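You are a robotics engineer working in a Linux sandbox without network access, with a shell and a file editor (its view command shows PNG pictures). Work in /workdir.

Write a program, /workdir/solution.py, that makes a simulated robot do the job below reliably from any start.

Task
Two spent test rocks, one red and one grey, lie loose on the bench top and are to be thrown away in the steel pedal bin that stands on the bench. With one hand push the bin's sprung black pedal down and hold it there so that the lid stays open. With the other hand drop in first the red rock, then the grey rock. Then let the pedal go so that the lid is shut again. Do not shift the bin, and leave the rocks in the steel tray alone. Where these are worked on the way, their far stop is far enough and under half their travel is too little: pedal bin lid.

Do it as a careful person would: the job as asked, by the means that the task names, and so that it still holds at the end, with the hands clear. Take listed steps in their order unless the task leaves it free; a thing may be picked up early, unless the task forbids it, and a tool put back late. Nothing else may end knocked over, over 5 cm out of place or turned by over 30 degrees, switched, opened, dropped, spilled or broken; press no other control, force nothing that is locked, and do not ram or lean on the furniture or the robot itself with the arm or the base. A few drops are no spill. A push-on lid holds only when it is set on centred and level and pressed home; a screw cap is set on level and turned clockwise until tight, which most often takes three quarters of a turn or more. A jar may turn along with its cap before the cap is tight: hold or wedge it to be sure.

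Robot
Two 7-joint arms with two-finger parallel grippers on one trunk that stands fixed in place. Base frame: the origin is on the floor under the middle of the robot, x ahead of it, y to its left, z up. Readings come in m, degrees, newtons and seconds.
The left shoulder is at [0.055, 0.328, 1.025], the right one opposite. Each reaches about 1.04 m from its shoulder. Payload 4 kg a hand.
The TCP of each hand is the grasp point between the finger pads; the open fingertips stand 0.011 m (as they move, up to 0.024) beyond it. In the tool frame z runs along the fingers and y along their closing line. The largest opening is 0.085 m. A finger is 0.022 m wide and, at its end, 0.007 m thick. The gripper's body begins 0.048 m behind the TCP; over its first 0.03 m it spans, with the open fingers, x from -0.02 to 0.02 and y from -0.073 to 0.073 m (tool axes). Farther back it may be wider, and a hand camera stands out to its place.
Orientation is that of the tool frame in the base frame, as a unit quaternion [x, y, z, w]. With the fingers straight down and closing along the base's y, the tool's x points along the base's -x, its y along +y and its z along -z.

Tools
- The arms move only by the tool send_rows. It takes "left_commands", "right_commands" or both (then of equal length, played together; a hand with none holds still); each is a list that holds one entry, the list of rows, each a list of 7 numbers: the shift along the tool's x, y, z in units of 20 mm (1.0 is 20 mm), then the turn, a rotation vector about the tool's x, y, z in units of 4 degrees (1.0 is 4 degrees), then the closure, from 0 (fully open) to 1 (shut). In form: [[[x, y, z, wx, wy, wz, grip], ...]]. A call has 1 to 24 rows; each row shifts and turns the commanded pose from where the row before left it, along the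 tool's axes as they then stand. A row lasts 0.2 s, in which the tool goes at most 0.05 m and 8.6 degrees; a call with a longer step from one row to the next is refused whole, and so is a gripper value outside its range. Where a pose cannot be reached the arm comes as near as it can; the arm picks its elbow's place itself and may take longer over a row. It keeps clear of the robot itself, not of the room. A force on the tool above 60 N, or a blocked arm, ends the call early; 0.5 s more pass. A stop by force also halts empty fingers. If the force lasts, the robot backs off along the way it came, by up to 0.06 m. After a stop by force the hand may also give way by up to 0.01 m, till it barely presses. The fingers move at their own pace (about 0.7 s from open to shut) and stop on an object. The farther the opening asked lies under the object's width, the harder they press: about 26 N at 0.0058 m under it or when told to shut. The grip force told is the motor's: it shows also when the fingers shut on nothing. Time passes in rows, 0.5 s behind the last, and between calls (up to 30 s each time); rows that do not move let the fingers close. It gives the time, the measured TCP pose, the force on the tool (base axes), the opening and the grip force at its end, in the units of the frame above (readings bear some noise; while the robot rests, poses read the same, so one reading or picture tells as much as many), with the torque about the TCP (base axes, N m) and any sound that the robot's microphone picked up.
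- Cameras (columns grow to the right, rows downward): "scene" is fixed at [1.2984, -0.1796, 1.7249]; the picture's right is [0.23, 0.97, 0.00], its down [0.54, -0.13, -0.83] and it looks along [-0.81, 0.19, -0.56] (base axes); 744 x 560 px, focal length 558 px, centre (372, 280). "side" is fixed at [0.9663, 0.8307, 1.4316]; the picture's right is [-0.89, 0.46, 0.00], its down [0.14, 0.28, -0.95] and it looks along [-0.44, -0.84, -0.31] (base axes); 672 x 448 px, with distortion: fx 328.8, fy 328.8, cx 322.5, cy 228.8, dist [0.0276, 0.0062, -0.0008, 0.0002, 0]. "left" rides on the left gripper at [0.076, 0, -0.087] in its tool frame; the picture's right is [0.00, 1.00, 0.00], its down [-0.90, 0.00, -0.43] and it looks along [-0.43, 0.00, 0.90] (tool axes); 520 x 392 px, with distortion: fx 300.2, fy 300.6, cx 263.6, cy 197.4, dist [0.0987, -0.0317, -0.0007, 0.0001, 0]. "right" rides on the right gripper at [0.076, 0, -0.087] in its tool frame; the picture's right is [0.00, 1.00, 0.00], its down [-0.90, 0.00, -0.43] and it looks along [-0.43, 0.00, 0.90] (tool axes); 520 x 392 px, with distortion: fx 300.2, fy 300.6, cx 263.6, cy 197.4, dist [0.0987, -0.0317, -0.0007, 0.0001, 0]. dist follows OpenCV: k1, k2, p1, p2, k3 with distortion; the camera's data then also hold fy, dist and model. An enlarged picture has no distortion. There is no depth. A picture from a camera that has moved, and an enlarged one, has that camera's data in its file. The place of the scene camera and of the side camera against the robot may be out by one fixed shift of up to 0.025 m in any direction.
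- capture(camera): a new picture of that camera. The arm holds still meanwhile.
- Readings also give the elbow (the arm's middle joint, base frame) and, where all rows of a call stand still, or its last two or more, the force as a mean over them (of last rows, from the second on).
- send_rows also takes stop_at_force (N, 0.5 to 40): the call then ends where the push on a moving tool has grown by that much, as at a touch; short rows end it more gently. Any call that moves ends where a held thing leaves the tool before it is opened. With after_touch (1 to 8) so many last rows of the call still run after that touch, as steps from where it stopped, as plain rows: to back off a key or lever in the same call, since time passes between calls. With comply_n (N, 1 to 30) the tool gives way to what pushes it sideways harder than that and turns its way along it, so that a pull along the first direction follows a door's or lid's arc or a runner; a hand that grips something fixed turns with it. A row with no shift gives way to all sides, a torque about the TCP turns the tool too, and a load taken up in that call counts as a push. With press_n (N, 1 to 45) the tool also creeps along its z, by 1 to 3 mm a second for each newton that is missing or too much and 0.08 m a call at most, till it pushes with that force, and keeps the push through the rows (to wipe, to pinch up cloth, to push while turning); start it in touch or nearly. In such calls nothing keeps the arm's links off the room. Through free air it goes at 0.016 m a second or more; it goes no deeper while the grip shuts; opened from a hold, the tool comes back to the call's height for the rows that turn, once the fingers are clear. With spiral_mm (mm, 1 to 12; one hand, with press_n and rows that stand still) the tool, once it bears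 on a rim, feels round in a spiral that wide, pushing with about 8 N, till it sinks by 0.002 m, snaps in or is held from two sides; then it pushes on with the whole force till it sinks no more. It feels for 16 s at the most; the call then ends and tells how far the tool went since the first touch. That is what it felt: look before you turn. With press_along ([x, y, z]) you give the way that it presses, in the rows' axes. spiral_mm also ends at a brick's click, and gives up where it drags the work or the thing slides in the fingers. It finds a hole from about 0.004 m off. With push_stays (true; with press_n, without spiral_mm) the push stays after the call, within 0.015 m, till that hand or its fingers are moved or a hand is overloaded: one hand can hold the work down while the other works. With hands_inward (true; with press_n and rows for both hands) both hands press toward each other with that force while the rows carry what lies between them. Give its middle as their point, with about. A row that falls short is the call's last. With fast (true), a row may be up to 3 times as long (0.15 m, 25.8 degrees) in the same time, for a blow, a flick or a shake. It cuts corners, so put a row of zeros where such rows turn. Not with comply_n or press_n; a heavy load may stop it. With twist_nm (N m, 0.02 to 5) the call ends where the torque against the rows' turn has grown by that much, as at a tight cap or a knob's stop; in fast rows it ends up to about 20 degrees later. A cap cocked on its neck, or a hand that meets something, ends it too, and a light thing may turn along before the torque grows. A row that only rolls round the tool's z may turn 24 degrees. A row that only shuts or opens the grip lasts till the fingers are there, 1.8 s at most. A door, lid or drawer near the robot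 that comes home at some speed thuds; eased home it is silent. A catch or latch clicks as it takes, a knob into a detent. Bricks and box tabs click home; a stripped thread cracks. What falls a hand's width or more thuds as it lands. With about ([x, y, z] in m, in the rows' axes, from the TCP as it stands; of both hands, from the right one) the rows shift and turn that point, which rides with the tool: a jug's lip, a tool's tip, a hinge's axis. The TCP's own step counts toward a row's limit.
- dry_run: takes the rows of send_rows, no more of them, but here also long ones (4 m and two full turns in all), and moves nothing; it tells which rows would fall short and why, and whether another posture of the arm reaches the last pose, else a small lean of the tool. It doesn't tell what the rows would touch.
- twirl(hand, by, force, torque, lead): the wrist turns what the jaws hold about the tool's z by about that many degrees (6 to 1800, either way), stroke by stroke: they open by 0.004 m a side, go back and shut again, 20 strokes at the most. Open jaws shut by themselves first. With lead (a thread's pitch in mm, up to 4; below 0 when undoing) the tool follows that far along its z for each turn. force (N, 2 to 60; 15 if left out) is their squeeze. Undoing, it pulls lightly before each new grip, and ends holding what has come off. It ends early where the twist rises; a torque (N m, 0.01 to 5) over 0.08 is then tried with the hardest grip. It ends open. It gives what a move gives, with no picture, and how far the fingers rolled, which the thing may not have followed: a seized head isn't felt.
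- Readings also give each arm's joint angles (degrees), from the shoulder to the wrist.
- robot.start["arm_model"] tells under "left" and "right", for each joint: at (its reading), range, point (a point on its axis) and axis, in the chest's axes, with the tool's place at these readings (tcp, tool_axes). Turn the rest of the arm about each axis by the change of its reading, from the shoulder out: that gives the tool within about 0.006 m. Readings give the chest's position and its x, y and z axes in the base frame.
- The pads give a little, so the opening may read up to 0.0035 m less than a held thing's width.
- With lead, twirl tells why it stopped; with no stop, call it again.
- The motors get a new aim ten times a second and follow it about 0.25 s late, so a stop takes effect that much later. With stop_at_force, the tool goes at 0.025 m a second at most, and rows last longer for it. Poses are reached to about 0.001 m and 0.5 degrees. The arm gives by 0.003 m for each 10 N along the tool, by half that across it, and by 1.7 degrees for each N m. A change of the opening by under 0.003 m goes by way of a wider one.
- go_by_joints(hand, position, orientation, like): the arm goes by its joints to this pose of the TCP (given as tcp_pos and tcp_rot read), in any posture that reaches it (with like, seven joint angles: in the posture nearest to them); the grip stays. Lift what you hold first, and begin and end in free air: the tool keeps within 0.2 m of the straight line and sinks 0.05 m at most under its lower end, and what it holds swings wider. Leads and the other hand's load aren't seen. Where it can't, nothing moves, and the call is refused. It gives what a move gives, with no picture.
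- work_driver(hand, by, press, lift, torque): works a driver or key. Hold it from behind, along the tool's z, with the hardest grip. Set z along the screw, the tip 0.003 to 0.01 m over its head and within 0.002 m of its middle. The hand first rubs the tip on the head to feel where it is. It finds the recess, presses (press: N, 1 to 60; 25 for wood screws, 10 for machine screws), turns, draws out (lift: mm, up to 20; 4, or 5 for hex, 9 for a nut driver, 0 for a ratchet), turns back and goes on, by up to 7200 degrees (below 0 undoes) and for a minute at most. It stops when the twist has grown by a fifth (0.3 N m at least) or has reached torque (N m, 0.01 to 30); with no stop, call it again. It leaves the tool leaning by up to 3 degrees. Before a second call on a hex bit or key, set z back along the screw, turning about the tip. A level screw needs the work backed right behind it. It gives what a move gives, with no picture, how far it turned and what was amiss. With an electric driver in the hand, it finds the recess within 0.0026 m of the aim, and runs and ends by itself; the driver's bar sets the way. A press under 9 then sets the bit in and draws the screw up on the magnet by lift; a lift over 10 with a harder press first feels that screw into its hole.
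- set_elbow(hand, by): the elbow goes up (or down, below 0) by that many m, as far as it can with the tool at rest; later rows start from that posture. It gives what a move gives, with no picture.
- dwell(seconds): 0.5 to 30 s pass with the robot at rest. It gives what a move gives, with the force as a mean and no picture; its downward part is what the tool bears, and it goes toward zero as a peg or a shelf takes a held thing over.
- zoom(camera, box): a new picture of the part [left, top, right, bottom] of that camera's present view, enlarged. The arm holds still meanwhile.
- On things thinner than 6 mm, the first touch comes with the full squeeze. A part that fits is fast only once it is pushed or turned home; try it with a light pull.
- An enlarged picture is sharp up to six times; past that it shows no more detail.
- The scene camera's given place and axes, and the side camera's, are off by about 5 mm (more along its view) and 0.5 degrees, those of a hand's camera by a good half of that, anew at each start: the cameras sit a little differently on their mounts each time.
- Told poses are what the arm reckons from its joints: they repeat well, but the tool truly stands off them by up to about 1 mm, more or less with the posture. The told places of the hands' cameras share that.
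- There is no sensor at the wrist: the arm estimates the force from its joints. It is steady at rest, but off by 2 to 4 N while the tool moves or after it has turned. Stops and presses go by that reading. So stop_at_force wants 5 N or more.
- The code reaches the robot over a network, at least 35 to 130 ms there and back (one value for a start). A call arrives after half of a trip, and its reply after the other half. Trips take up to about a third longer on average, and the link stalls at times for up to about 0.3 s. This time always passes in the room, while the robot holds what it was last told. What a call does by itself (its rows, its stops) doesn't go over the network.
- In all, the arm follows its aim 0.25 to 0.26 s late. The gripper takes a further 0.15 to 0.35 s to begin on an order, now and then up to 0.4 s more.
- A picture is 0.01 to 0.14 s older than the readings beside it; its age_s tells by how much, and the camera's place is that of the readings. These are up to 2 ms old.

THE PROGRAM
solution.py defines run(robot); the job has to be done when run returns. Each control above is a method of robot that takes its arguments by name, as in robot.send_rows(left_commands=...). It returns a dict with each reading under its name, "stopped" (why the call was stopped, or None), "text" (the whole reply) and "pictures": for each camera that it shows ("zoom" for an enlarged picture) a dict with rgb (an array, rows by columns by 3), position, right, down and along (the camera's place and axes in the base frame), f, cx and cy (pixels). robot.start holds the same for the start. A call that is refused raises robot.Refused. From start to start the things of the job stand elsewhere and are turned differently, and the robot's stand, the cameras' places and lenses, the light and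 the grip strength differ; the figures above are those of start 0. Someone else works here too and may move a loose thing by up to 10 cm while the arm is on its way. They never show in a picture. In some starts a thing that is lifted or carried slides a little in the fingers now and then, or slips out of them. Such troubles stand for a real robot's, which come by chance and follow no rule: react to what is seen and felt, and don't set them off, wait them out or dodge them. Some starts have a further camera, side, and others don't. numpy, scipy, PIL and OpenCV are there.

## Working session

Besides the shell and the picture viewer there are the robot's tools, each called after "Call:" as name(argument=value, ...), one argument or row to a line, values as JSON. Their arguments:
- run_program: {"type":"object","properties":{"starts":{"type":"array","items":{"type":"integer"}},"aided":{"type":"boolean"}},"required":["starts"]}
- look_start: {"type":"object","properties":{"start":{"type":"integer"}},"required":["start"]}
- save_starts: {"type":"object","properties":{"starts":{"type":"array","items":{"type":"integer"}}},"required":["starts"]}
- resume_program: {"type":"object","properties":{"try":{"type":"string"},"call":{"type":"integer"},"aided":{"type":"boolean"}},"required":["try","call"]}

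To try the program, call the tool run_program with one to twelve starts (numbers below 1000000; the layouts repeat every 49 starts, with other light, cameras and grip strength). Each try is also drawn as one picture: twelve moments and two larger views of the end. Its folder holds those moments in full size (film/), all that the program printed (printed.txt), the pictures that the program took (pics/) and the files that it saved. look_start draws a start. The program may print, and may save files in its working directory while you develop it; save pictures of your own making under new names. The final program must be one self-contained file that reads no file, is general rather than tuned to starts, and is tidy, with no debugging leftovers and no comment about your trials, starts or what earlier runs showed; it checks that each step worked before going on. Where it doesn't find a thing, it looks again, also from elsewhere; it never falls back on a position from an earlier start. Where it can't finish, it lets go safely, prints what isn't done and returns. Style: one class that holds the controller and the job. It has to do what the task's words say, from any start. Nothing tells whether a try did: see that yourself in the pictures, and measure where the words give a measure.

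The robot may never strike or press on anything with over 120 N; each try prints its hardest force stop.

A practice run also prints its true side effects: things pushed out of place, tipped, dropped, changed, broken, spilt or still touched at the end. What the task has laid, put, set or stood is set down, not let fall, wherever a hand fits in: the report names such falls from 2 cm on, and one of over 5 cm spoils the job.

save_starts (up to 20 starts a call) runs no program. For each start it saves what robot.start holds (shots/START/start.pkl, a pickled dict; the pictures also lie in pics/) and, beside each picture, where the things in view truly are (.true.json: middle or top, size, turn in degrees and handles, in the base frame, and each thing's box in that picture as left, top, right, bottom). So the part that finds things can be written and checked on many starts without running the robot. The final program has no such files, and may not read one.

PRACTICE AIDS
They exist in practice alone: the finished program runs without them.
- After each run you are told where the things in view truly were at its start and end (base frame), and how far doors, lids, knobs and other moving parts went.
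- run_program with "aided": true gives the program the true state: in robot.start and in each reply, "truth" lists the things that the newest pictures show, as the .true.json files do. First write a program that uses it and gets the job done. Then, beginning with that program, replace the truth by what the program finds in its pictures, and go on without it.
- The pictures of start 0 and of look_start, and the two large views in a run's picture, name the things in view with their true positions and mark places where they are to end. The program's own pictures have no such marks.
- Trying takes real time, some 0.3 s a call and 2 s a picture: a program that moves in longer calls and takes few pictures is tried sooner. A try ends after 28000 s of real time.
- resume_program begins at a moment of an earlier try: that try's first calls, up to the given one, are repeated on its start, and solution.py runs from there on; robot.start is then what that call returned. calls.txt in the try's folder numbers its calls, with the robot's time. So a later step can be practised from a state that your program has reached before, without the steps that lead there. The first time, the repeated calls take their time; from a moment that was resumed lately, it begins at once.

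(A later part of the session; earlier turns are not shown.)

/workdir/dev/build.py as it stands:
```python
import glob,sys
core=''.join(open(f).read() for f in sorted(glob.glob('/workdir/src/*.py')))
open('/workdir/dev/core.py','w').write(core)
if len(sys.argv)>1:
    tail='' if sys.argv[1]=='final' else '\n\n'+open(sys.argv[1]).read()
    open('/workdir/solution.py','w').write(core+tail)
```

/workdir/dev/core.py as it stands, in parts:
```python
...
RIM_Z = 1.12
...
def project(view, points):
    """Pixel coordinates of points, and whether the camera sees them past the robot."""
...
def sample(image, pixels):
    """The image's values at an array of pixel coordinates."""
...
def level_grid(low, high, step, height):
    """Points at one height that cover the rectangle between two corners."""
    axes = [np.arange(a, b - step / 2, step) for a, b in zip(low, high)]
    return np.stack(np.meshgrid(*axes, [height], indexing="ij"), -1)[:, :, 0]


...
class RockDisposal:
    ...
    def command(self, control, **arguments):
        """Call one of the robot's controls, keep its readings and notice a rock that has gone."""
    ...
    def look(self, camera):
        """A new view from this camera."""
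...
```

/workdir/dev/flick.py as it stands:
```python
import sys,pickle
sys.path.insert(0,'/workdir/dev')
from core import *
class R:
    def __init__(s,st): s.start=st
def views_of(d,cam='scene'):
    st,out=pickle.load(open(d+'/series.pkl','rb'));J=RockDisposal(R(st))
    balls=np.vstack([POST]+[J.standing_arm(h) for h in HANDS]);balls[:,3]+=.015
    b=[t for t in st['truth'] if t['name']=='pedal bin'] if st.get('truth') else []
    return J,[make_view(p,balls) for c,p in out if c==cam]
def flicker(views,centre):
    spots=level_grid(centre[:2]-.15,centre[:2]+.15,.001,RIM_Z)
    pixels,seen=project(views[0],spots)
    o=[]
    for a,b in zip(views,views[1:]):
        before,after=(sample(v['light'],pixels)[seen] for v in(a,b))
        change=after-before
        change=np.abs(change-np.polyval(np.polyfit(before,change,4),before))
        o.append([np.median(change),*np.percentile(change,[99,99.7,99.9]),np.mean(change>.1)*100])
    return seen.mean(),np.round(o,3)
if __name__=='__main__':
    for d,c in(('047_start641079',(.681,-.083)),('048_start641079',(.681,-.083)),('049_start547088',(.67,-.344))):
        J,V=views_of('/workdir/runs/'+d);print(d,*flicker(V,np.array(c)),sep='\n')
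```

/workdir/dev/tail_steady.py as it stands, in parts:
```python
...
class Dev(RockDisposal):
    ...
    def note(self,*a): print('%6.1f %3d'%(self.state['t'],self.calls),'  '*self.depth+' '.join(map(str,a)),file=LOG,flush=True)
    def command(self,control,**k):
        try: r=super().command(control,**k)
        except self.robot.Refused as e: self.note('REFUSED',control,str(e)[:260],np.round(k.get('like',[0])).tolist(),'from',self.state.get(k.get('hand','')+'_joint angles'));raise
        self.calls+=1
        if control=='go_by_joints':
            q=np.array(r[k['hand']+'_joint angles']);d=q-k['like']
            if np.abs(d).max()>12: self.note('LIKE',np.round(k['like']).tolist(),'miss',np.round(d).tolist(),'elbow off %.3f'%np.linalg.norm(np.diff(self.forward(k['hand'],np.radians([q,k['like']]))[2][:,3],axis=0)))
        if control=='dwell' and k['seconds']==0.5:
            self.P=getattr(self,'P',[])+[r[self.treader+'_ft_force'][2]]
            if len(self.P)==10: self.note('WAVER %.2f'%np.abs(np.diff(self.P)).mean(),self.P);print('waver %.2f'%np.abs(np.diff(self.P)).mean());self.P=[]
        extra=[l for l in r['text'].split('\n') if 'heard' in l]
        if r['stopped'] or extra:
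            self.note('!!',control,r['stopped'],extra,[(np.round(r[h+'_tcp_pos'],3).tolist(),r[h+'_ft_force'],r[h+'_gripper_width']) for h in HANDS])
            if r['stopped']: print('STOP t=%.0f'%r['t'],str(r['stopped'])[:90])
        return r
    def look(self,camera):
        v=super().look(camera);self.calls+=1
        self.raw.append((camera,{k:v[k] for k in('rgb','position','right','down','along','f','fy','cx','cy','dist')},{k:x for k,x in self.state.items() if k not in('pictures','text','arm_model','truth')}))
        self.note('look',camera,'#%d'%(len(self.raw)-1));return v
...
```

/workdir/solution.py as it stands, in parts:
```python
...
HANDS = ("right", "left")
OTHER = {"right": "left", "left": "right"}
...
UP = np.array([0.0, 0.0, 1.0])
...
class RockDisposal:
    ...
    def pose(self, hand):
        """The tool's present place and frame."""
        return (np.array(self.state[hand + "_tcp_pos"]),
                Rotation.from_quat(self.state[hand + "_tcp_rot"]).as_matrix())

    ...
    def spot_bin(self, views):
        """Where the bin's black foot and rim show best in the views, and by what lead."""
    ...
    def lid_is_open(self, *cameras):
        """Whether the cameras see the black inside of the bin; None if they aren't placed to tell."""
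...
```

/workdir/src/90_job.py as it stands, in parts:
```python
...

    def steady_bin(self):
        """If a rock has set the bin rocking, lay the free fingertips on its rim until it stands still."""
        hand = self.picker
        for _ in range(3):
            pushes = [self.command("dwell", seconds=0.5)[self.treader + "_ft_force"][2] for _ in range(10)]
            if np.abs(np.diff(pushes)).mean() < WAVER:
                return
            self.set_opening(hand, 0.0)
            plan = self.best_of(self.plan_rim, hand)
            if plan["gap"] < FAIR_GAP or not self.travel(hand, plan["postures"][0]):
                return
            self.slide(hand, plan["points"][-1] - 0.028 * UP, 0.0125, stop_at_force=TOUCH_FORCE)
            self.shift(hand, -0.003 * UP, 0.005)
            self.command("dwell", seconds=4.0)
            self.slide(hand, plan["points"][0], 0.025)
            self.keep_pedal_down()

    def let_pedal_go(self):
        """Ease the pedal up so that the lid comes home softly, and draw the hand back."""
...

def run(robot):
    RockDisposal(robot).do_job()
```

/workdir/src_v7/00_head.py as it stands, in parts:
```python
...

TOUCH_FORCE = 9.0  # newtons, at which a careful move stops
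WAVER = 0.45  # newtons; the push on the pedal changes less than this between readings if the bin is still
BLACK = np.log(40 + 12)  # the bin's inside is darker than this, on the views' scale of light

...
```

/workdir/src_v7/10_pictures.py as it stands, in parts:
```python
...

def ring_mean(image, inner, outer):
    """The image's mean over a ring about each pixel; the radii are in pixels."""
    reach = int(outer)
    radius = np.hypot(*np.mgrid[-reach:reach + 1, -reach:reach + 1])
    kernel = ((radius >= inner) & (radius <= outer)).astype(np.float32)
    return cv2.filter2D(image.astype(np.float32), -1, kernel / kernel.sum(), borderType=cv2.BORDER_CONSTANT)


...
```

```bash
cd /workdir && python3 - <<'E'
import re
s=open('dev/flick.py').read()
a=s.index('def flicker');b=s.index("if __name__")
s=s[:a]+'''def flicker(views,centre):
    pixels,seen=project(views[0],level_grid(centre[:2]-.15,centre[:2]+.15,.002,RIM_Z))
    grey=[cv2.GaussianBlur(v['rgb'].mean(2,dtype=np.float32),(0,0),1.2) for v in views]
    o=[]
    for a,b in zip(grey,grey[1:]):
        before,after=(sample(v,pixels)[seen] for v in(a,b))
        change=np.abs(after-np.polyval(np.polyfit(before,after,3),before))
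        o.append([np.median(change),*np.percentile(change,[99,99.5,99.9])])
    return seen.mean(),np.round(o,2).tolist()
'''+s[b:]
open('dev/flick.py','w').write(s)
E
python3 dev/flick.py 2>/dev/null; grep -n "waver\|WAVER" runs/037_start286394/log.txt runs/037_start286394/printed.txt | cut -c1-200; awk '{printf "%s %s %s | ", $1,$2,$4}' runs/037_start286394/calls.txt | cut -c1200-3000
```

```text
047_start641079
0.7604
[[0.38, 3.8, 5.45, 10.62], [0.39, 5.63, 8.23, 16.19], [0.43, 9.6, 12.66, 19.49], [0.46, 8.17, 11.3, 16.79], [0.38, 3.6, 4.79, 7.59]]
048_start641079
0.6713333333333333
[[0.34, 1.38, 1.59, 2.25], [0.33, 1.29, 1.39, 1.69], [0.33, 1.26, 1.35, 1.54], [0.32, 1.27, 1.38, 1.63], [0.34, 1.38, 1.57, 2.37]]
049_start547088
0.9102666666666667
[[0.32, 1.19, 1.29, 1.57], [0.32, 1.32, 1.48, 3.86], [0.33, 1.22, 1.31, 1.5], [0.32, 1.27, 1.39, 1.66], [0.34, 1.27, 1.38, 1.6]]
runs/037_start286394/log.txt:72: 126.1  72   WAVER 0.16 [14.6, 14.4, 14.4, 14.4, 14.5, 14.4, 14.2, 14.6, 14.5, 14.8]
runs/037_start286394/log.txt:100: 177.6 103   WAVER 1.04 [10.8, 13.5, 13.8, 12.6, 13.5, 12.3, 11.9, 14.1, 13.7, 13.8]
runs/037_start286394/log.txt:106: 208.3 121   WAVER 0.09 [15.0, 15.0, 15.1, 15.0, 15.1, 15.2, 15.1, 15.2, 15.1, 15.2]
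runs/037_start286394/printed.txt:1:waver 0.16
runs/037_start286394/printed.txt:2:waver 1.04
runs/037_start286394/printed.txt:3:waver 0.09
go_by_joints | 59 108.4 capture | 60 111.4 send_rows | 61 113.2 send_rows | 62 115.7 send_rows | 63 116.7 dwell | 64 117.8 dwell | 65 118.8 dwell | 66 119.8 dwell | 67 120.9 dwell | 68 121.9 dwell | 69 123.0 dwell | 70 124.0 dwell | 71 125.1 dwell | 72 126.1 dwell | 73 127.9 send_rows | 74 130.0 go_by_joints | 75 132.5 go_by_joints | 76 135.1 go_by_joints | 77 136.4 go_by_joints | 78 136.4 capture | 79 139.6 send_rows | 80 139.7 capture | 81 142.6 send_rows | 82 144.7 send_rows | 83 146.2 send_rows | 84 148.7 send_rows | 85 151.2 go_by_joints | 86 153.4 go_by_joints | 87 156.5 go_by_joints | 88 158.3 go_by_joints | 89 160.5 go_by_joints | 90 160.5 capture | 91 163.5 send_rows | 92 165.2 send_rows | 93 167.2 send_rows | 94 168.2 dwell | 95 169.3 dwell | 96 170.3 dwell | 97 171.4 dwell | 98 172.4 dwell | 99 173.4 dwell | 100 174.5 dwell | 101 175.5 dwell | 102 176.6 dwell | 103 177.6 dwell | 104 180.0 send_rows | 105 181.7 go_by_joints | 106 187.1 send_rows | 107 188.3 send_rows | 108 189.4 send_rows | 109 194.0 dwell | 110 197.1 send_rows | 111 197.8 send_rows | 112 198.9 dwell | 113 199.9 dwell | 114 201.0 dwell | 115 202.0 dwell | 116 203.1 dwell | 117 204.1 dwell | 118 205.2 dwell | 119 206.2 dwell | 120 207.2 dwell | 121 208.3 dwell | 122 210.8 go_by_joints | 123 213.9 send_rows | 124 215.5 send_rows | 125 220.6 send_rows | 126 225.8 send_rows | 127 230.9 send_rows | 128 236.1 send_rows | 129 241.2 send_rows | 130 242.3 send_rows | 131 244.1 send_rows | 132 248.3 go_by_joints | 133 251.3 go_by_joints | 134 254.4 go_by_joints | 135 256.6 go_by_joints | 136 257.7 go_by_joints | 137 260.7 go_by_joints | 138 263.1 go_by_joints | 139 265.6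 go_by_joints | 140 267.9 go_by_joints | 141 270.3 go_by_joints | 142 271.3 go_by_joints | 143 271.4 capture | 144 271.5 capture | 145 2
```

```bash
cd /workdir && cp -r src src_v8 && python3 - <<'E'
def sub(f,a,b):
    s=open(f).read();assert s.count(a)==1,(f,a);open(f,'w').write(s.replace(a,b))
sub('src/00_head.py','''TOUCH_FORCE = 9.0  # newtons, at which a careful move stops
WAVER = 0.45  # newtons; the push on the pedal changes less than this between readings if the bin is still
''','''# While the bin stands still, the push on the pedal and the picture of its rim change less than this.
WAVER = 0.25  # newtons
FLICKER = 1.0  # grey levels beyond the camera's grain

TOUCH_FORCE = 9.0  # newtons, at which a careful move stops
''')
sub('src/10_pictures.py','''def ring_mean(''','''def flicker(views, centre):
    """How much the mouth of a bin at centre changes between the views of a fixed camera."""
    pixels, seen = project(views[0], level_grid(centre[:2] - 0.15, centre[:2] + 0.15, 0.002, RIM_Z))
    if seen.mean() < 0.2:
        return 0.0
    greys = [sample(cv2.GaussianBlur(view["rgb"].mean(2), (0, 0), 1.2), pixels)[seen] for view in views]
    changes = np.abs([after - np.polyval(np.polyfit(before, after, 3), before)  # evens out the exposure
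                      for before, after in zip(greys, greys[1:])])
    return np.percentile(changes, 99) - 5 * np.median(changes)


def ring_mean(''')
sub('src/90_job.py','''    def steady_bin(self):
        """If a rock has set the bin rocking, lay the free fingertips on its rim until it stands still."""
        hand = self.picker
        for _ in range(3):
            pushes = [self.command("dwell", seconds=0.5)[self.treader + "_ft_force"][2] for _ in range(10)]
            if np.abs(np.diff(pushes)).mean() < WAVER:
                return
''','''    def bin_trembles(self):
        """Whether the hand on the pedal feels the bin tremble, or the scene camera sees it."""
        pushes, views = [], []
        for _ in range(5):
            reply = self.command("dwell", seconds=0.5)
            pushes += [reply[self.treader + reading][2] for reading in ("_mean force", "_ft_force")]
            views.append(self.look("scene"))
        return np.abs(np.diff(pushes)).mean() > WAVER or flicker(views, self.bin) > FLICKER

    def steady_bin(self):
        """If a rock has set the bin trembling, lay the free fingertips on its rim, or it may wander off."""
        hand = self.picker
        for _ in range(3):
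            if not self.bin_trembles():
                return
''')
E
grep -n "def report" -A16 src/90_job.py; grep -n "self.bin = \|self.bin:" src/*.py
```

```text
274:    def report(self):
275-        """Say what isn't done. The lid is looked at from the front if no camera can tell as it is."""
276-        if self.to_do:
277-            print("Not done: not in the bin:", ", ".join(f"the {name} rock" for name in self.to_do))
278-            return
279-        lid_open = self.lid_is_open("scene", *HANDS)
280-        if lid_open is None:
281-            self.look_at(HANDS, np.r_[self.bin[:2], RIM_Z], -0.4 * heading(self.bin[2]) - UP, 0.4)
282-            lid_open = self.lid_is_open(*HANDS)
283-            self.go_to_lookout(*HANDS)
284-        print({False: "Done: both rocks are in the bin and its lid is shut.",
285-               True: "Not done: both rocks are in the bin, but its lid has not shut.",
286-               None: "Both rocks are in the bin and the pedal is let go; the lid is out of sight."}[lid_open])
287-
288-    def do_job(self):
289-        """Survey the bench and throw the rocks away; after a setback, begin afresh with what is left."""
290-        self.lift_cameras(0.17, (0.0, -0.3, 0.0))
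src/20_arm.py:15:        self.bin = None         # x, y and the heading of the pedal
src/50_see.py:208:        self.bin = np.r_[centre, np.pi]
src/50_see.py:217:            self.bin = self.fit_bin(self.turn_bin(centre))
src/90_job.py:83:        self.bin = self.fit_bin(self.bin)
```

```bash
cd /workdir && python3 - <<'E'
import glob,re,numpy as np
D=[]
for f in glob.glob('runs/03[4-9]*/log.txt')+glob.glob('runs/040*/log.txt')+glob.glob('runs/02[3-8]*/log.txt'):
    s=open(f).read();a=re.findall(r'spot_bin  -> \[\[([-\d.]+), ([-\d.]+)\], ([-\d.]+)\]',s);b=re.findall(r'fit_bin  -> \[([-\d.]+), ([-\d.]+)',s)
    if a and b: D.append((np.linalg.norm(np.array(a[0][:2],float)-np.array(b[-1],float)),float(a[0][2])))
D=np.array(D);print(len(D),np.percentile(D[:,0],[50,90,99,100]).round(4),np.percentile(D[:,1],[0,5,50]).round(2))
def sub(f,a,b):
    s=open(f).read();assert s.count(a)==1,(f,a);open(f,'w').write(s.replace(a,b))
sub('src/90_job.py','''            return
        lid_open = self.lid_is_open("scene", *HANDS)
''','''            return
        centre, lead = self.spot_bin([self.look(camera) for camera in self.robot.start["pictures"]])
        if lead > 1.0 and np.linalg.norm(centre - self.bin[:2]) > 0.03:
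            print("Not done: both rocks are in the bin, but it no longer stands where it did.")
            return
        lid_open = self.lid_is_open("scene", *HANDS)
''')
# debug tail: report both cues
s=open('dev/tail_log.py').read()
a=s.index("        if control=='dwell' and k['seconds']==0.5:");b=s.index("        extra=[")
s=s[:a]+'''        if control=='dwell' and k['seconds']==0.5:
            self.P=getattr(self,'P',[])+[r[self.treader+'_mean force'][2],r[self.treader+'_ft_force'][2]]
'''+s[b:]
s=s.replace("    def look(self,camera):\n",'''    def bin_trembles(self):
        self.P=[];self.V=[];r=super().bin_trembles();t='waver %.2f flicker %.2f'%(np.abs(np.diff(self.P)).mean(),flicker(self.V,self.bin))
        self.note('TREMBLE',t,r,self.P);print(t,'TREMBLES' if r else '');return r
    def look(self,camera):
''').replace("v=super().look(camera);self.calls+=1\n","v=super().look(camera);self.calls+=1;self.V=getattr(self,'V',[])[-5:]+[v]\n")
open('dev/tail_log.py','w').write(s)
a=s.index('def run(robot)')
open('dev/tail_steady.py','w').write(s[:a]+'''def run(robot):
    J=Dev(robot);J.raw=[]
    T={t['name']:t for t in robot.capture(camera='scene')['truth']};c=np.array(T['pedal bin']['centre']);d=c-T['pedal bin lid']['pivot']
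    J.bin=np.r_[c[:2],np.arctan2(d[1],d[0])];J.treader=min(HANDS,key=lambda h:robot.start[h+'_tcp_pos'][2]);J.picker=OTHER[J.treader]
    p,F=J.pose(J.treader);b=p+[0,0,.001];o=b+[0,0,.0295+.025]
    J.treading=(o+.02*UP-.07*F[:,2],o,b);J.opening={J.treader:0.0,J.picker:0.06};J.to_do=()
    J.steady_bin();J.let_pedal_go()
    robot.dwell(seconds=25)
    print('after release: flicker %.2f'%flicker([J.look('scene') for _ in range(5)],J.bin))
''')
E
python3 dev/build.py dev/tail_steady.py && python3 -m py_compile solution.py
```

```text
104 [0.005  0.0094 0.0136 0.014 ] [1.2  2.02 2.9 ]
```

Call:
resume_program(
  try="runs/044_start641079",
  call=99,
  aided=true,
)

```text
start 641079: the program ran to its end; ended at 333 s after 80 calls; force stops 0; side effects: none; picture: runs/050_start641079/film.png
truly, at the start (base frame, m): pedal bin lid middle [0.681, -0.082, 1.138], turned to -0.0 degrees (shut 0.0, open 94.0); test rock middle [0.472, -0.04, 0.789], turned 127.0 degrees; pedal bin middle [0.681, -0.083, 0.947], turned -174.0 degrees; test rock middle [0.537, 0.204, 0.789], turned 69.0 degrees
truly, at the end (base frame, m): pedal bin lid middle [0.671, -0.084, 1.139], turned to -0.0 degrees (shut 0.0, open 94.0); pedal bin middle [0.671, -0.086, 0.948], turned -180.0 degrees; pedal middle [0.672, 0.063, 0.814], turned to -0.0 degrees (shut 0.0, open 6.0); soil tamper middle [0.69, 0.164, 0.842], turned -90.0 degrees; sleeved rod middle [0.86, 0.13, 0.855], turned 60.0 degrees; sleeved rod middle [0.86, 0.25, 0.855], turned -40.0 degrees; sleeved rod middle [0.92, 0.13, 0.855], turned -100.0 degrees; sleeved rod middle [0.92, 0.19, 0.855], turned -150.0 degrees; rod rack middle [0.89, 0.22, 0.796], turned -90.0 degrees; weighing cup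 middle [0.93, -0.01, 0.815], turned -90.0 degrees; sleeved rod middle [0.92, 0.25, 0.855], turned 160.0 degrees; sleeved rod middle [0.92, 0.31, 0.855], turned 110.0 degrees
truly, parts that move: pedal bin lid turns from 0 (shut) to 94 (open) degrees: -0 at the start, -0 to 68.3 on the way, -0 at the end; pedal turns from 0 (shut) to 6 (open) degrees: 6.5 at the start, 0 to 6.5 on the way, -0 at the end; bench scale tare button slides from 0 (shut) to 2 (open) mm: -0 at the start, -0 to -0 on the way, -0 at the end
waver 1.61 flicker 7.78 TREMBLES
STOP t=205 stopped in row 4 (left hand): the force on the tool changed by as much as was asked; the c
waver 0.05 flicker 4.51 TREMBLES
STOP t=234 stopped in row 4 (left hand): the force on the tool changed by as much as was asked; the c
waver 0.08 flicker 3.63 TREMBLES
after release: flicker -0.33
```

Call:
resume_program(
  try="runs/037_start286394",
  call=93,
  aided=true,
)

```text
start 286394: the program ran to its end; ended at 257 s after 45 calls; force stops 0; side effects: none; picture: runs/051_start286394/film.png
truly, at the start (base frame, m): pedal bin lid middle [0.719, -0.287, 1.138], turned to -0.0 degrees (shut 0.0, open 94.0); test rock middle [0.523, -0.059, 0.789], turned -108.0 degrees; pedal bin middle [0.719, -0.288, 0.947], turned 167.0 degrees; test rock middle [0.622, 0.071, 0.789], turned 48.0 degrees
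truly, at the end (base frame, m): pedal bin lid middle [0.717, -0.286, 1.139], turned to -0.0 degrees (shut 0.0, open 94.0); test rock middle [0.718, -0.34, 0.814], turned -39.0 degrees; pedal bin middle [0.718, -0.288, 0.948], turned 166.0 degrees; test rock middle [0.676, -0.219, 0.812], turned -167.0 degrees; soil tamper middle [0.74, -0.046, 0.842], turned -90.0 degrees; pedal middle [0.755, -0.144, 0.814], turned to -0.0 degrees (shut 0.0, open 6.0); sleeved rod middle [0.91, -0.07, 0.855], turned 60.0 degrees; sleeved rod middle [0.91, 0.05, 0.855], turned -40.0 degrees; sleeved rod middle [0.97, -0.07, 0.855], turned -100.0 degrees; sleeved rod middle [0.97, -0.01, 0.855], turned -150.0 degrees; rod rack middle [0.94, 0.02, 0.796], turned -90.0 degrees; sleeved rod middle [0.97, 0.05, 0.855], turned 160.0 degrees; weighing cup middle [0.98, -0.21, 0.815], turned -90.0 degrees; sleeved rod middle [0.97, 0.11, 0.855], turned 110.0 degrees; bench scale tare button middle [0.924, -0.435, 0.794], slid to -0.0 (shut 0.0, open 0.002)
truly, parts that move: pedal bin lid turns from 0 (shut) to 94 (open) degrees: -0 at the start, -0 to 68.4 on the way, -0 at the end; pedal turns from 0 (shut) to 6 (open) degrees: -0 at the start, -0 to 6.5 on the way, -0 at the end; bench scale tare button slides from 0 (shut) to 2 (open) mm: -0 at the start, -0 to -0 on the way, -0 at the end
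waver 0.60 flicker 9.91 TREMBLES
waver 0.06 flicker -0.62 
after release: flicker -0.71
```

```bash
cd /workdir && cut -c1-200 runs/050_start641079/log.txt | grep -v "look scene" && python3 - <<'E'
import pickle,numpy as np,cv2,glob
fs=sorted(glob.glob('runs/050_start641079/pics/*_scene.png'));print([f.split('/')[-1][:3] for f in fs])
fs=[f for f in fs if not f.split('/')[-1].startswith('000')][-20:]
top,bot=[],[]
for k in range(0,20,5):
    I=[cv2.imread(f) for f in fs[k:k+5]]
    L=np.array([cv2.GaussianBlur(i.astype(np.float32).mean(2),(0,0),1.2) for i in I])
    d=np.abs(np.diff(L,axis=0)).mean(0)
    c=(slice(200,520),slice(110,430))
    top.append(I[0][c]);bot.append(cv2.cvtColor(np.clip(d*30,0,255).astype(np.uint8)[c],cv2.COLOR_GRAY2BGR))
cv2.imwrite('dev/a.png',np.vstack([np.hstack(top),np.hstack(bot)]))
E
```

```text
 187.3   0 > steady_bin
 193.3  10   TREMBLE waver 1.61 flicker 7.78 True [13.31, 14.9, 12.89, 14.7, 12.68, 11.5, 12.69, 11.2, 13.17, 14.4]
 195.6  11   set_opening left  -> 0.000
 195.6  11   plan_rim left 1 -> gap 0.019 cost 0.018 genes [-3.751, -0.661, 0.336, -0.224]
 204.8  14   !! send_rows stopped in row 4 (left hand): the force on the tool changed by as much as was asked; the commanded pose now lies on the row's line, as far along as the tool got [] [([0.637, 
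 204.8  14   slide left  -> False
 218.1  23   keep_pedal_down  -> None
 218.1  23     height -0.0011 [-3.7, -3.6, 15.6]
 224.0  33   TREMBLE waver 0.05 flicker 4.51 True [15.65, 15.6, 15.59, 15.5, 15.55, 15.5, 15.52, 15.5, 15.43, 15.5]
 225.6  34   set_opening left  -> 0.000
 225.6  34   plan_rim left 1 -> gap 0.019 cost 0.017 genes [-3.737, -0.701, 0.338, -0.274]
 233.8  37   !! send_rows stopped in row 4 (left hand): the force on the tool changed by as much as was asked; the commanded pose now lies on the row's line, as far along as the tool got [] [([0.638, 
 233.8  37   slide left  -> False
 247.2  46   keep_pedal_down  -> None
 247.2  46     height -0.0012 [-4.1, -3.3, 15.5]
 253.1  56   TREMBLE waver 0.08 flicker 3.63 True [15.54, 15.6, 15.11, 15.1, 15.09, 15.1, 15.01, 15.0, 14.96, 15.0]
 254.7  57   set_opening left  -> 0.000
 254.7  57   plan_rim left 1 -> gap 0.019 cost 0.017 genes [2.572, -0.709, 0.337, -0.268]
 271.8  63   keep_pedal_down  -> None
 271.8  63     height -0.0014 [-0.8, -2.4, 14.7]
 271.8  63 steady_bin  -> None
 271.8  63 > let_pedal_go
 271.8  63   > step_aside left
 271.8  63     plan_aside left  -> gap 0.054 cost 0.005 genes [-0.064, 0.089, 0.017, -0.341, 0.234, -0.048]
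 273.4  64   step_aside left  -> True
 306.4  73 let_pedal_go  -> None
['126', '128', '130', '132', '134', '136', '153', '155', '157', '159', '161', '177', '179', '181', '183', '185', '208', '209', '210', '211', '212']
```

View /workdir/dev/a.png

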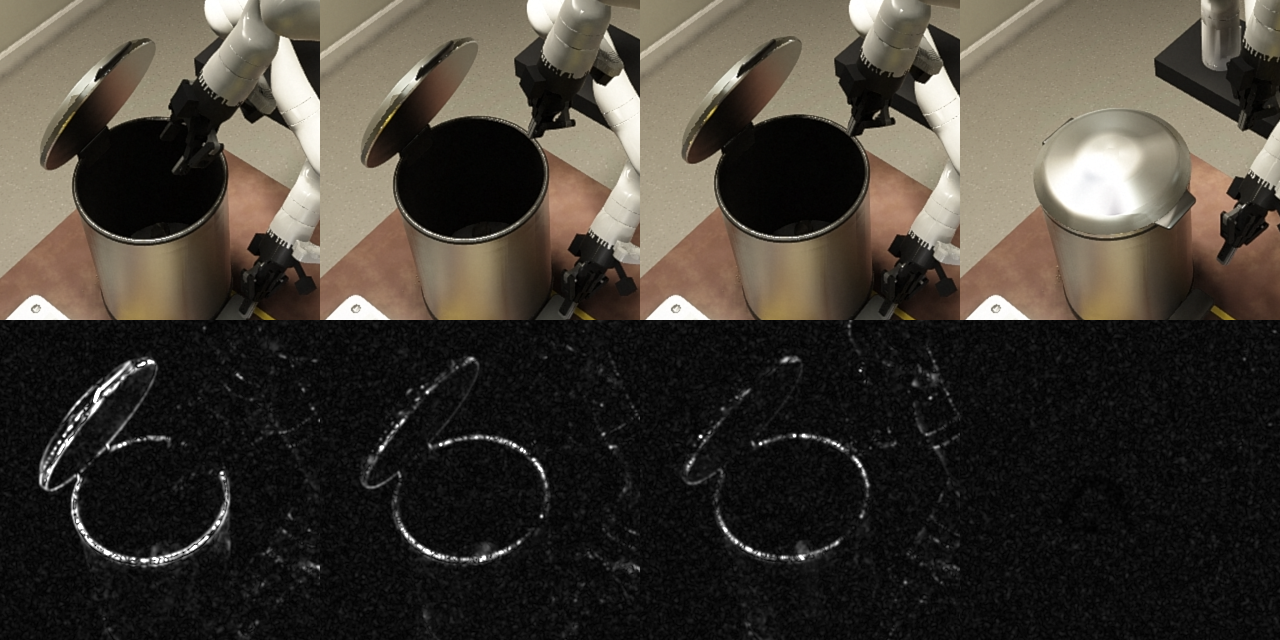

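```bash
cd /workdir && grep -H "thud" runs/028_start3958/log.txt runs/037_start286394/log.txt | cut -c1-230; grep -H "fit_bin" runs/028_start3958/log.txt runs/037_start286394/log.txt | tail -4 | cut -c1-120; awk '{printf "%s %s %s | ", $1,$2,$4}' runs/028_start3958/calls.txt | cut -c1000-2500; echo; cat runs/028_start3958/printed.txt; cat > dev/tail_where.py <<'E'
def run(robot):
    h=max(HANDS,key=lambda h:robot.start[h+'_tcp_pos'][2]);p=np.array(robot.start[h+'_tcp_pos'])
    print('TCP',p,'width',robot.start[h+'_gripper_width'])
    print([(t['name'],t['centre']) for t in robot.capture(camera=h)['truth'] if t['name'] in('test rock','pedal bin')])
E
python3 dev/build.py dev/tail_where.py
```

```text
runs/028_start3958/log.txt: 137.8  60     !! send_rows None ['heard: thud'] [([0.703, -0.129, 0.81], [-6.2, -0.9, 15.3], 0.0), ([0.689, -0.277, 1.164], [-0.4, 0.2, 0.0], 0.0596)]
runs/028_start3958/log.txt: 177.8  80     !! send_rows None ['heard: thud'] [([0.705, -0.129, 0.81], [-3.6, -1.7, 15.2], 0.0), ([0.71, -0.251, 1.159], [-0.9, 0.5, -0.6], 0.0607)]
runs/028_start3958/log.txt: 193.8  86     !! send_rows None ['heard: thud'] [([0.704, -0.132, 0.838], [-0.2, -3.4, 7.9], 0.0), ([0.6, -0.033, 1.177], [-1.2, 0.6, 0.7], 0.0607)]
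runs/037_start286394/log.txt: 113.2  61     !! send_rows None ['heard: thud'] [([0.72, -0.127, 0.81], [-4.4, -1.5, 14.8], 0.0), ([0.723, -0.271, 1.172], [-0.4, 0.0, -1.4], 0.0605)]
runs/037_start286394/log.txt: 165.2  92     !! send_rows None ['heard: thud'] [([0.721, -0.127, 0.81], [0.5, 0.1, 10.9], 0.0), ([0.694, -0.262, 1.151], [-0.7, -0.7, 0.2], 0.0609)]
runs/028_start3958/log.txt: 111.3  47     fit_bin  -> [0.723, -0.288, 1.354]
runs/037_start286394/log.txt:  38.0  26     fit_bin  -> [0.719, -0.286, 1.342]
runs/037_start286394/log.txt:  41.8  28     fit_bin  -> [0.719, -0.287, 1.349]
runs/037_start286394/log.txt:  89.4  48     fit_bin  -> [0.719, -0.29, 1.34]
ows | 49 120.5 send_rows | 50 121.7 send_rows | 51 122.6 send_rows | 52 123.4 send_rows | 53 124.2 send_rows | 54 125.1 send_rows | 55 128.0 go_by_joints | 56 129.8 go_by_joints | 57 131.8 go_by_joints | 58 131.9 capture | 59 136.0 send_rows | 60 137.8 send_rows | 61 139.8 send_rows | 62 141.7 send_rows | 63 144.1 go_by_joints | 64 145.8 go_by_joints | 65 147.1 go_by_joints | 66 150.7 go_by_joints | 67 152.7 go_by_joints | 68 152.8 capture | 69 156.2 send_rows | 70 156.3 capture | 71 159.1 send_rows | 72 161.3 send_rows | 73 162.8 send_rows | 74 165.4 send_rows | 75 169.0 go_by_joints | 76 170.7 go_by_joints | 77 172.7 go_by_joints | 78 172.8 capture | 79 175.9 send_rows | 80 177.8 send_rows | 81 179.7 send_rows | 82 182.1 go_by_joints | 83 184.1 go_by_joints | 84 187.1 send_rows | 85 188.5 send_rows | 86 193.8 send_rows | 87 199.0 send_rows | 88 204.2 send_rows | 89 205.4 send_rows | 90 207.1 send_rows | 91 209.8 go_by_joints | 92 211.8 go_by_joints | 93 213.7 go_by_joints | 94 215.7 go_by_joints | 95 217.7 go_by_joints | 96 219.6 go_by_joints | 97 221.7 go_by_joints | 98 223.4 go_by_joints | 99 225.2 go_by_joints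 | 100 227.1 go_by_joints | 101 229.9 go_by_joints | 102 232.4 go_by_joints | 103 235.1 go_by_joints | 104 237.7 go_by_joints | 105 238.8 go_by_joints | 106 238.9 capture | 107 239.1 capture | 108 239.3 capture | 

Done: both rocks are in the bin and its lid is shut.
```

Call:
resume_program(
  try="runs/044_start641079",
  call=97,
  aided=true,
)

```text
start 641079: the program ran to its end; ended at 184 s after 1 calls; force stops 0; side effects: rock is still touched; bin pedal is still touched; picture: runs/052_start641079/film.png
truly, at the start (base frame, m): pedal bin lid middle [0.681, -0.082, 1.138], turned to -0.0 degrees (shut 0.0, open 94.0); test rock middle [0.472, -0.04, 0.789], turned 127.0 degrees; pedal bin middle [0.681, -0.083, 0.947], turned -174.0 degrees; test rock middle [0.537, 0.204, 0.789], turned 69.0 degrees
truly, at the end (base frame, m): pedal bin lid middle [0.69, -0.174, 1.246], turned to 68.2 degrees (shut 0.0, open 94.0); pedal bin middle [0.681, -0.083, 0.947], turned -175.0 degrees; test rock middle [0.66, -0.082, 1.136], turned -145.0 degrees; pedal middle [0.667, 0.065, 0.786], turned to 6.5 degrees (shut 0.0, open 6.0); soil tamper middle [0.69, 0.164, 0.842], turned -90.0 degrees; sleeved rod middle [0.86, 0.13, 0.855], turned 60.0 degrees; sleeved rod middle [0.86, 0.25, 0.855], turned -40.0 degrees; rod rack middle [0.89, 0.22, 0.796], turned -90.0 degrees; sleeved rod middle [0.92, 0.13, 0.855], turned -100.0 degrees; weighing cup middle [0.93, -0.01, 0.815], turned -90.0 degrees; sleeved rod middle [0.92, 0.19, 0.855], turned -150.0 degrees; sleeved rod middle [0.92, 0.25, 0.855], turned 160.0 degrees; sleeved rod middle [0.92, 0.31, 0.855], turned 110.0 degrees; bench scale tare button middle [0.874, -0.235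, 0.794], slid to -0.0 (shut 0.0, open 0.002); bench scale middle [0.96, -0.18, 0.784], turned -90.0 degrees; soil cup middle [1.07, 0.0, 0.823], turned -90.0 degrees
truly, parts that move: pedal bin lid turns from 0 (shut) to 94 (open) degrees: -0 at the start, -0 to 68.2 on the way, 68.2 at the end; pedal turns from 0 (shut) to 6 (open) degrees: 6.5 at the start, 6.5 to 6.5 on the way, 6.5 at the end; bench scale tare button slides from 0 (shut) to 2 (open) mm: -0 at the start, -0 to -0 on the way, -0 at the end
TCP [ 0.6515 -0.0755  1.1328] width 0.0365
[('pedal bin', [0.681, -0.083, 0.947]), ('test rock', [0.66, -0.082, 1.136])]
```

Call:
resume_program(
  try="runs/037_start286394",
  call=91,
  aided=true,
)

```text
start 286394: the program ran to its end; ended at 164 s after 1 calls; force stops 0; side effects: rock is still touched; bin pedal is still touched; picture: runs/053_start286394/film.png
truly, at the start (base frame, m): pedal bin lid middle [0.719, -0.287, 1.138], turned to -0.0 degrees (shut 0.0, open 94.0); test rock middle [0.523, -0.059, 0.789], turned -108.0 degrees; pedal bin middle [0.719, -0.288, 0.947], turned 167.0 degrees; test rock middle [0.622, 0.071, 0.789], turned 48.0 degrees
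truly, at the end (base frame, m): pedal bin lid middle [0.698, -0.377, 1.246], turned to 68.2 degrees (shut 0.0, open 94.0); test rock middle [0.72, -0.339, 0.813], turned -38.0 degrees; pedal bin middle [0.719, -0.288, 0.947], turned 167.0 degrees; test rock middle [0.7, -0.274, 1.151], turned -107.0 degrees; pedal middle [0.753, -0.143, 0.786], turned to 6.5 degrees (shut 0.0, open 6.0); soil tamper middle [0.74, -0.046, 0.842], turned -90.0 degrees; sleeved rod middle [0.91, -0.07, 0.855], turned 60.0 degrees; sleeved rod middle [0.97, -0.07, 0.855], turned -100.0 degrees; sleeved rod middle [0.91, 0.05, 0.855], turned -40.0 degrees; rod rack middle [0.94, 0.02, 0.796], turned -90.0 degrees; weighing cup middle [0.98, -0.21, 0.815], turned -90.0 degrees; sleeved rod middle [0.97, -0.01, 0.855], turned -150.0 degrees; sleeved rod middle [0.97, 0.05, 0.855], turned 160.0 degrees; sleeved rod middle [0.97, 0.11, 0.855], turned 110.0 degrees; bench scale tare button middle [0.924, -0.435, 0.794], slid to -0.0 (shut 0.0, open 0.002); bench scale middle [1.01, -0.38, 0.784], turned -90.0 degrees
truly, parts that move: pedal bin lid turns from 0 (shut) to 94 (open) degrees: -0 at the start, -0 to 68.2 on the way, 68.2 at the end; pedal turns from 0 (shut) to 6 (open) degrees: -0 at the start, -0 to 6.5 on the way, 6.5 at the end; bench scale tare button slides from 0 (shut) to 2 (open) mm: -0 at the start, -0 to -0 on the way, -0 at the end
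TCP [ 0.6939 -0.2616  1.1513] width 0.0381
[('test rock', [0.72, -0.339, 0.813]), ('pedal bin', [0.719, -0.288, 0.947]), ('test rock', [0.7, -0.274, 1.151])]
```

Call:
resume_program(
  try="runs/044_start547088",
  call=100,
  aided=true,
)

```text
start 547088: the program ran to its end; ended at 181 s after 1 calls; force stops 0; side effects: rock is still touched; bin pedal is still touched; picture: runs/054_start547088/film.png
truly, at the start (base frame, m): pedal bin lid middle [0.67, -0.345, 1.138], turned to -0.0 degrees (shut 0.0, open 94.0); test rock middle [0.512, -0.169, 0.789], turned -53.0 degrees; pedal bin middle [0.67, -0.344, 0.947], turned 0.0 degrees; test rock middle [0.648, 0.009, 0.789], turned 154.0 degrees
truly, at the end (base frame, m): pedal bin lid middle [0.67, -0.253, 1.246], turned to 68.2 degrees (shut 0.0, open 94.0); test rock middle [0.638, -0.404, 0.813], turned 24.0 degrees; pedal bin middle [0.67, -0.344, 0.947], turned 0.0 degrees; test rock middle [0.623, -0.37, 1.156], turned 64.0 degrees; pedal middle [0.671, -0.493, 0.786], turned to 6.5 degrees (shut 0.0, open 6.0); bench scale tare button middle [0.924, -0.435, 0.794], slid to -0.0 (shut 0.0, open 0.002); bench scale middle [1.01, -0.38, 0.784], turned -90.0 degrees; weighing cup middle [0.98, -0.21, 0.815], turned -90.0 degrees
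truly, parts that move: pedal bin lid turns from 0 (shut) to 94 (open) degrees: -0 at the start, -0 to 68.2 on the way, 68.2 at the end; pedal turns from 0 (shut) to 6 (open) degrees: -0 at the start, -0 to 6.5 on the way, 6.5 at the end; bench scale tare button slides from 0 (shut) to 2 (open) mm: -0 at the start, -0 to -0 on the way, -0 at the end
TCP [ 0.6104 -0.3684  1.155 ] width 0.0393
[('test rock', [0.638, -0.404, 0.813]), ('pedal bin', [0.67, -0.344, 0.947]), ('test rock', [0.623, -0.37, 1.156])]
```

```bash
cd /workdir && python3 dev/build.py dev/tail_log.py && python3 -m py_compile solution.py && cp -r src src_v9
```

```text
(no output)
```

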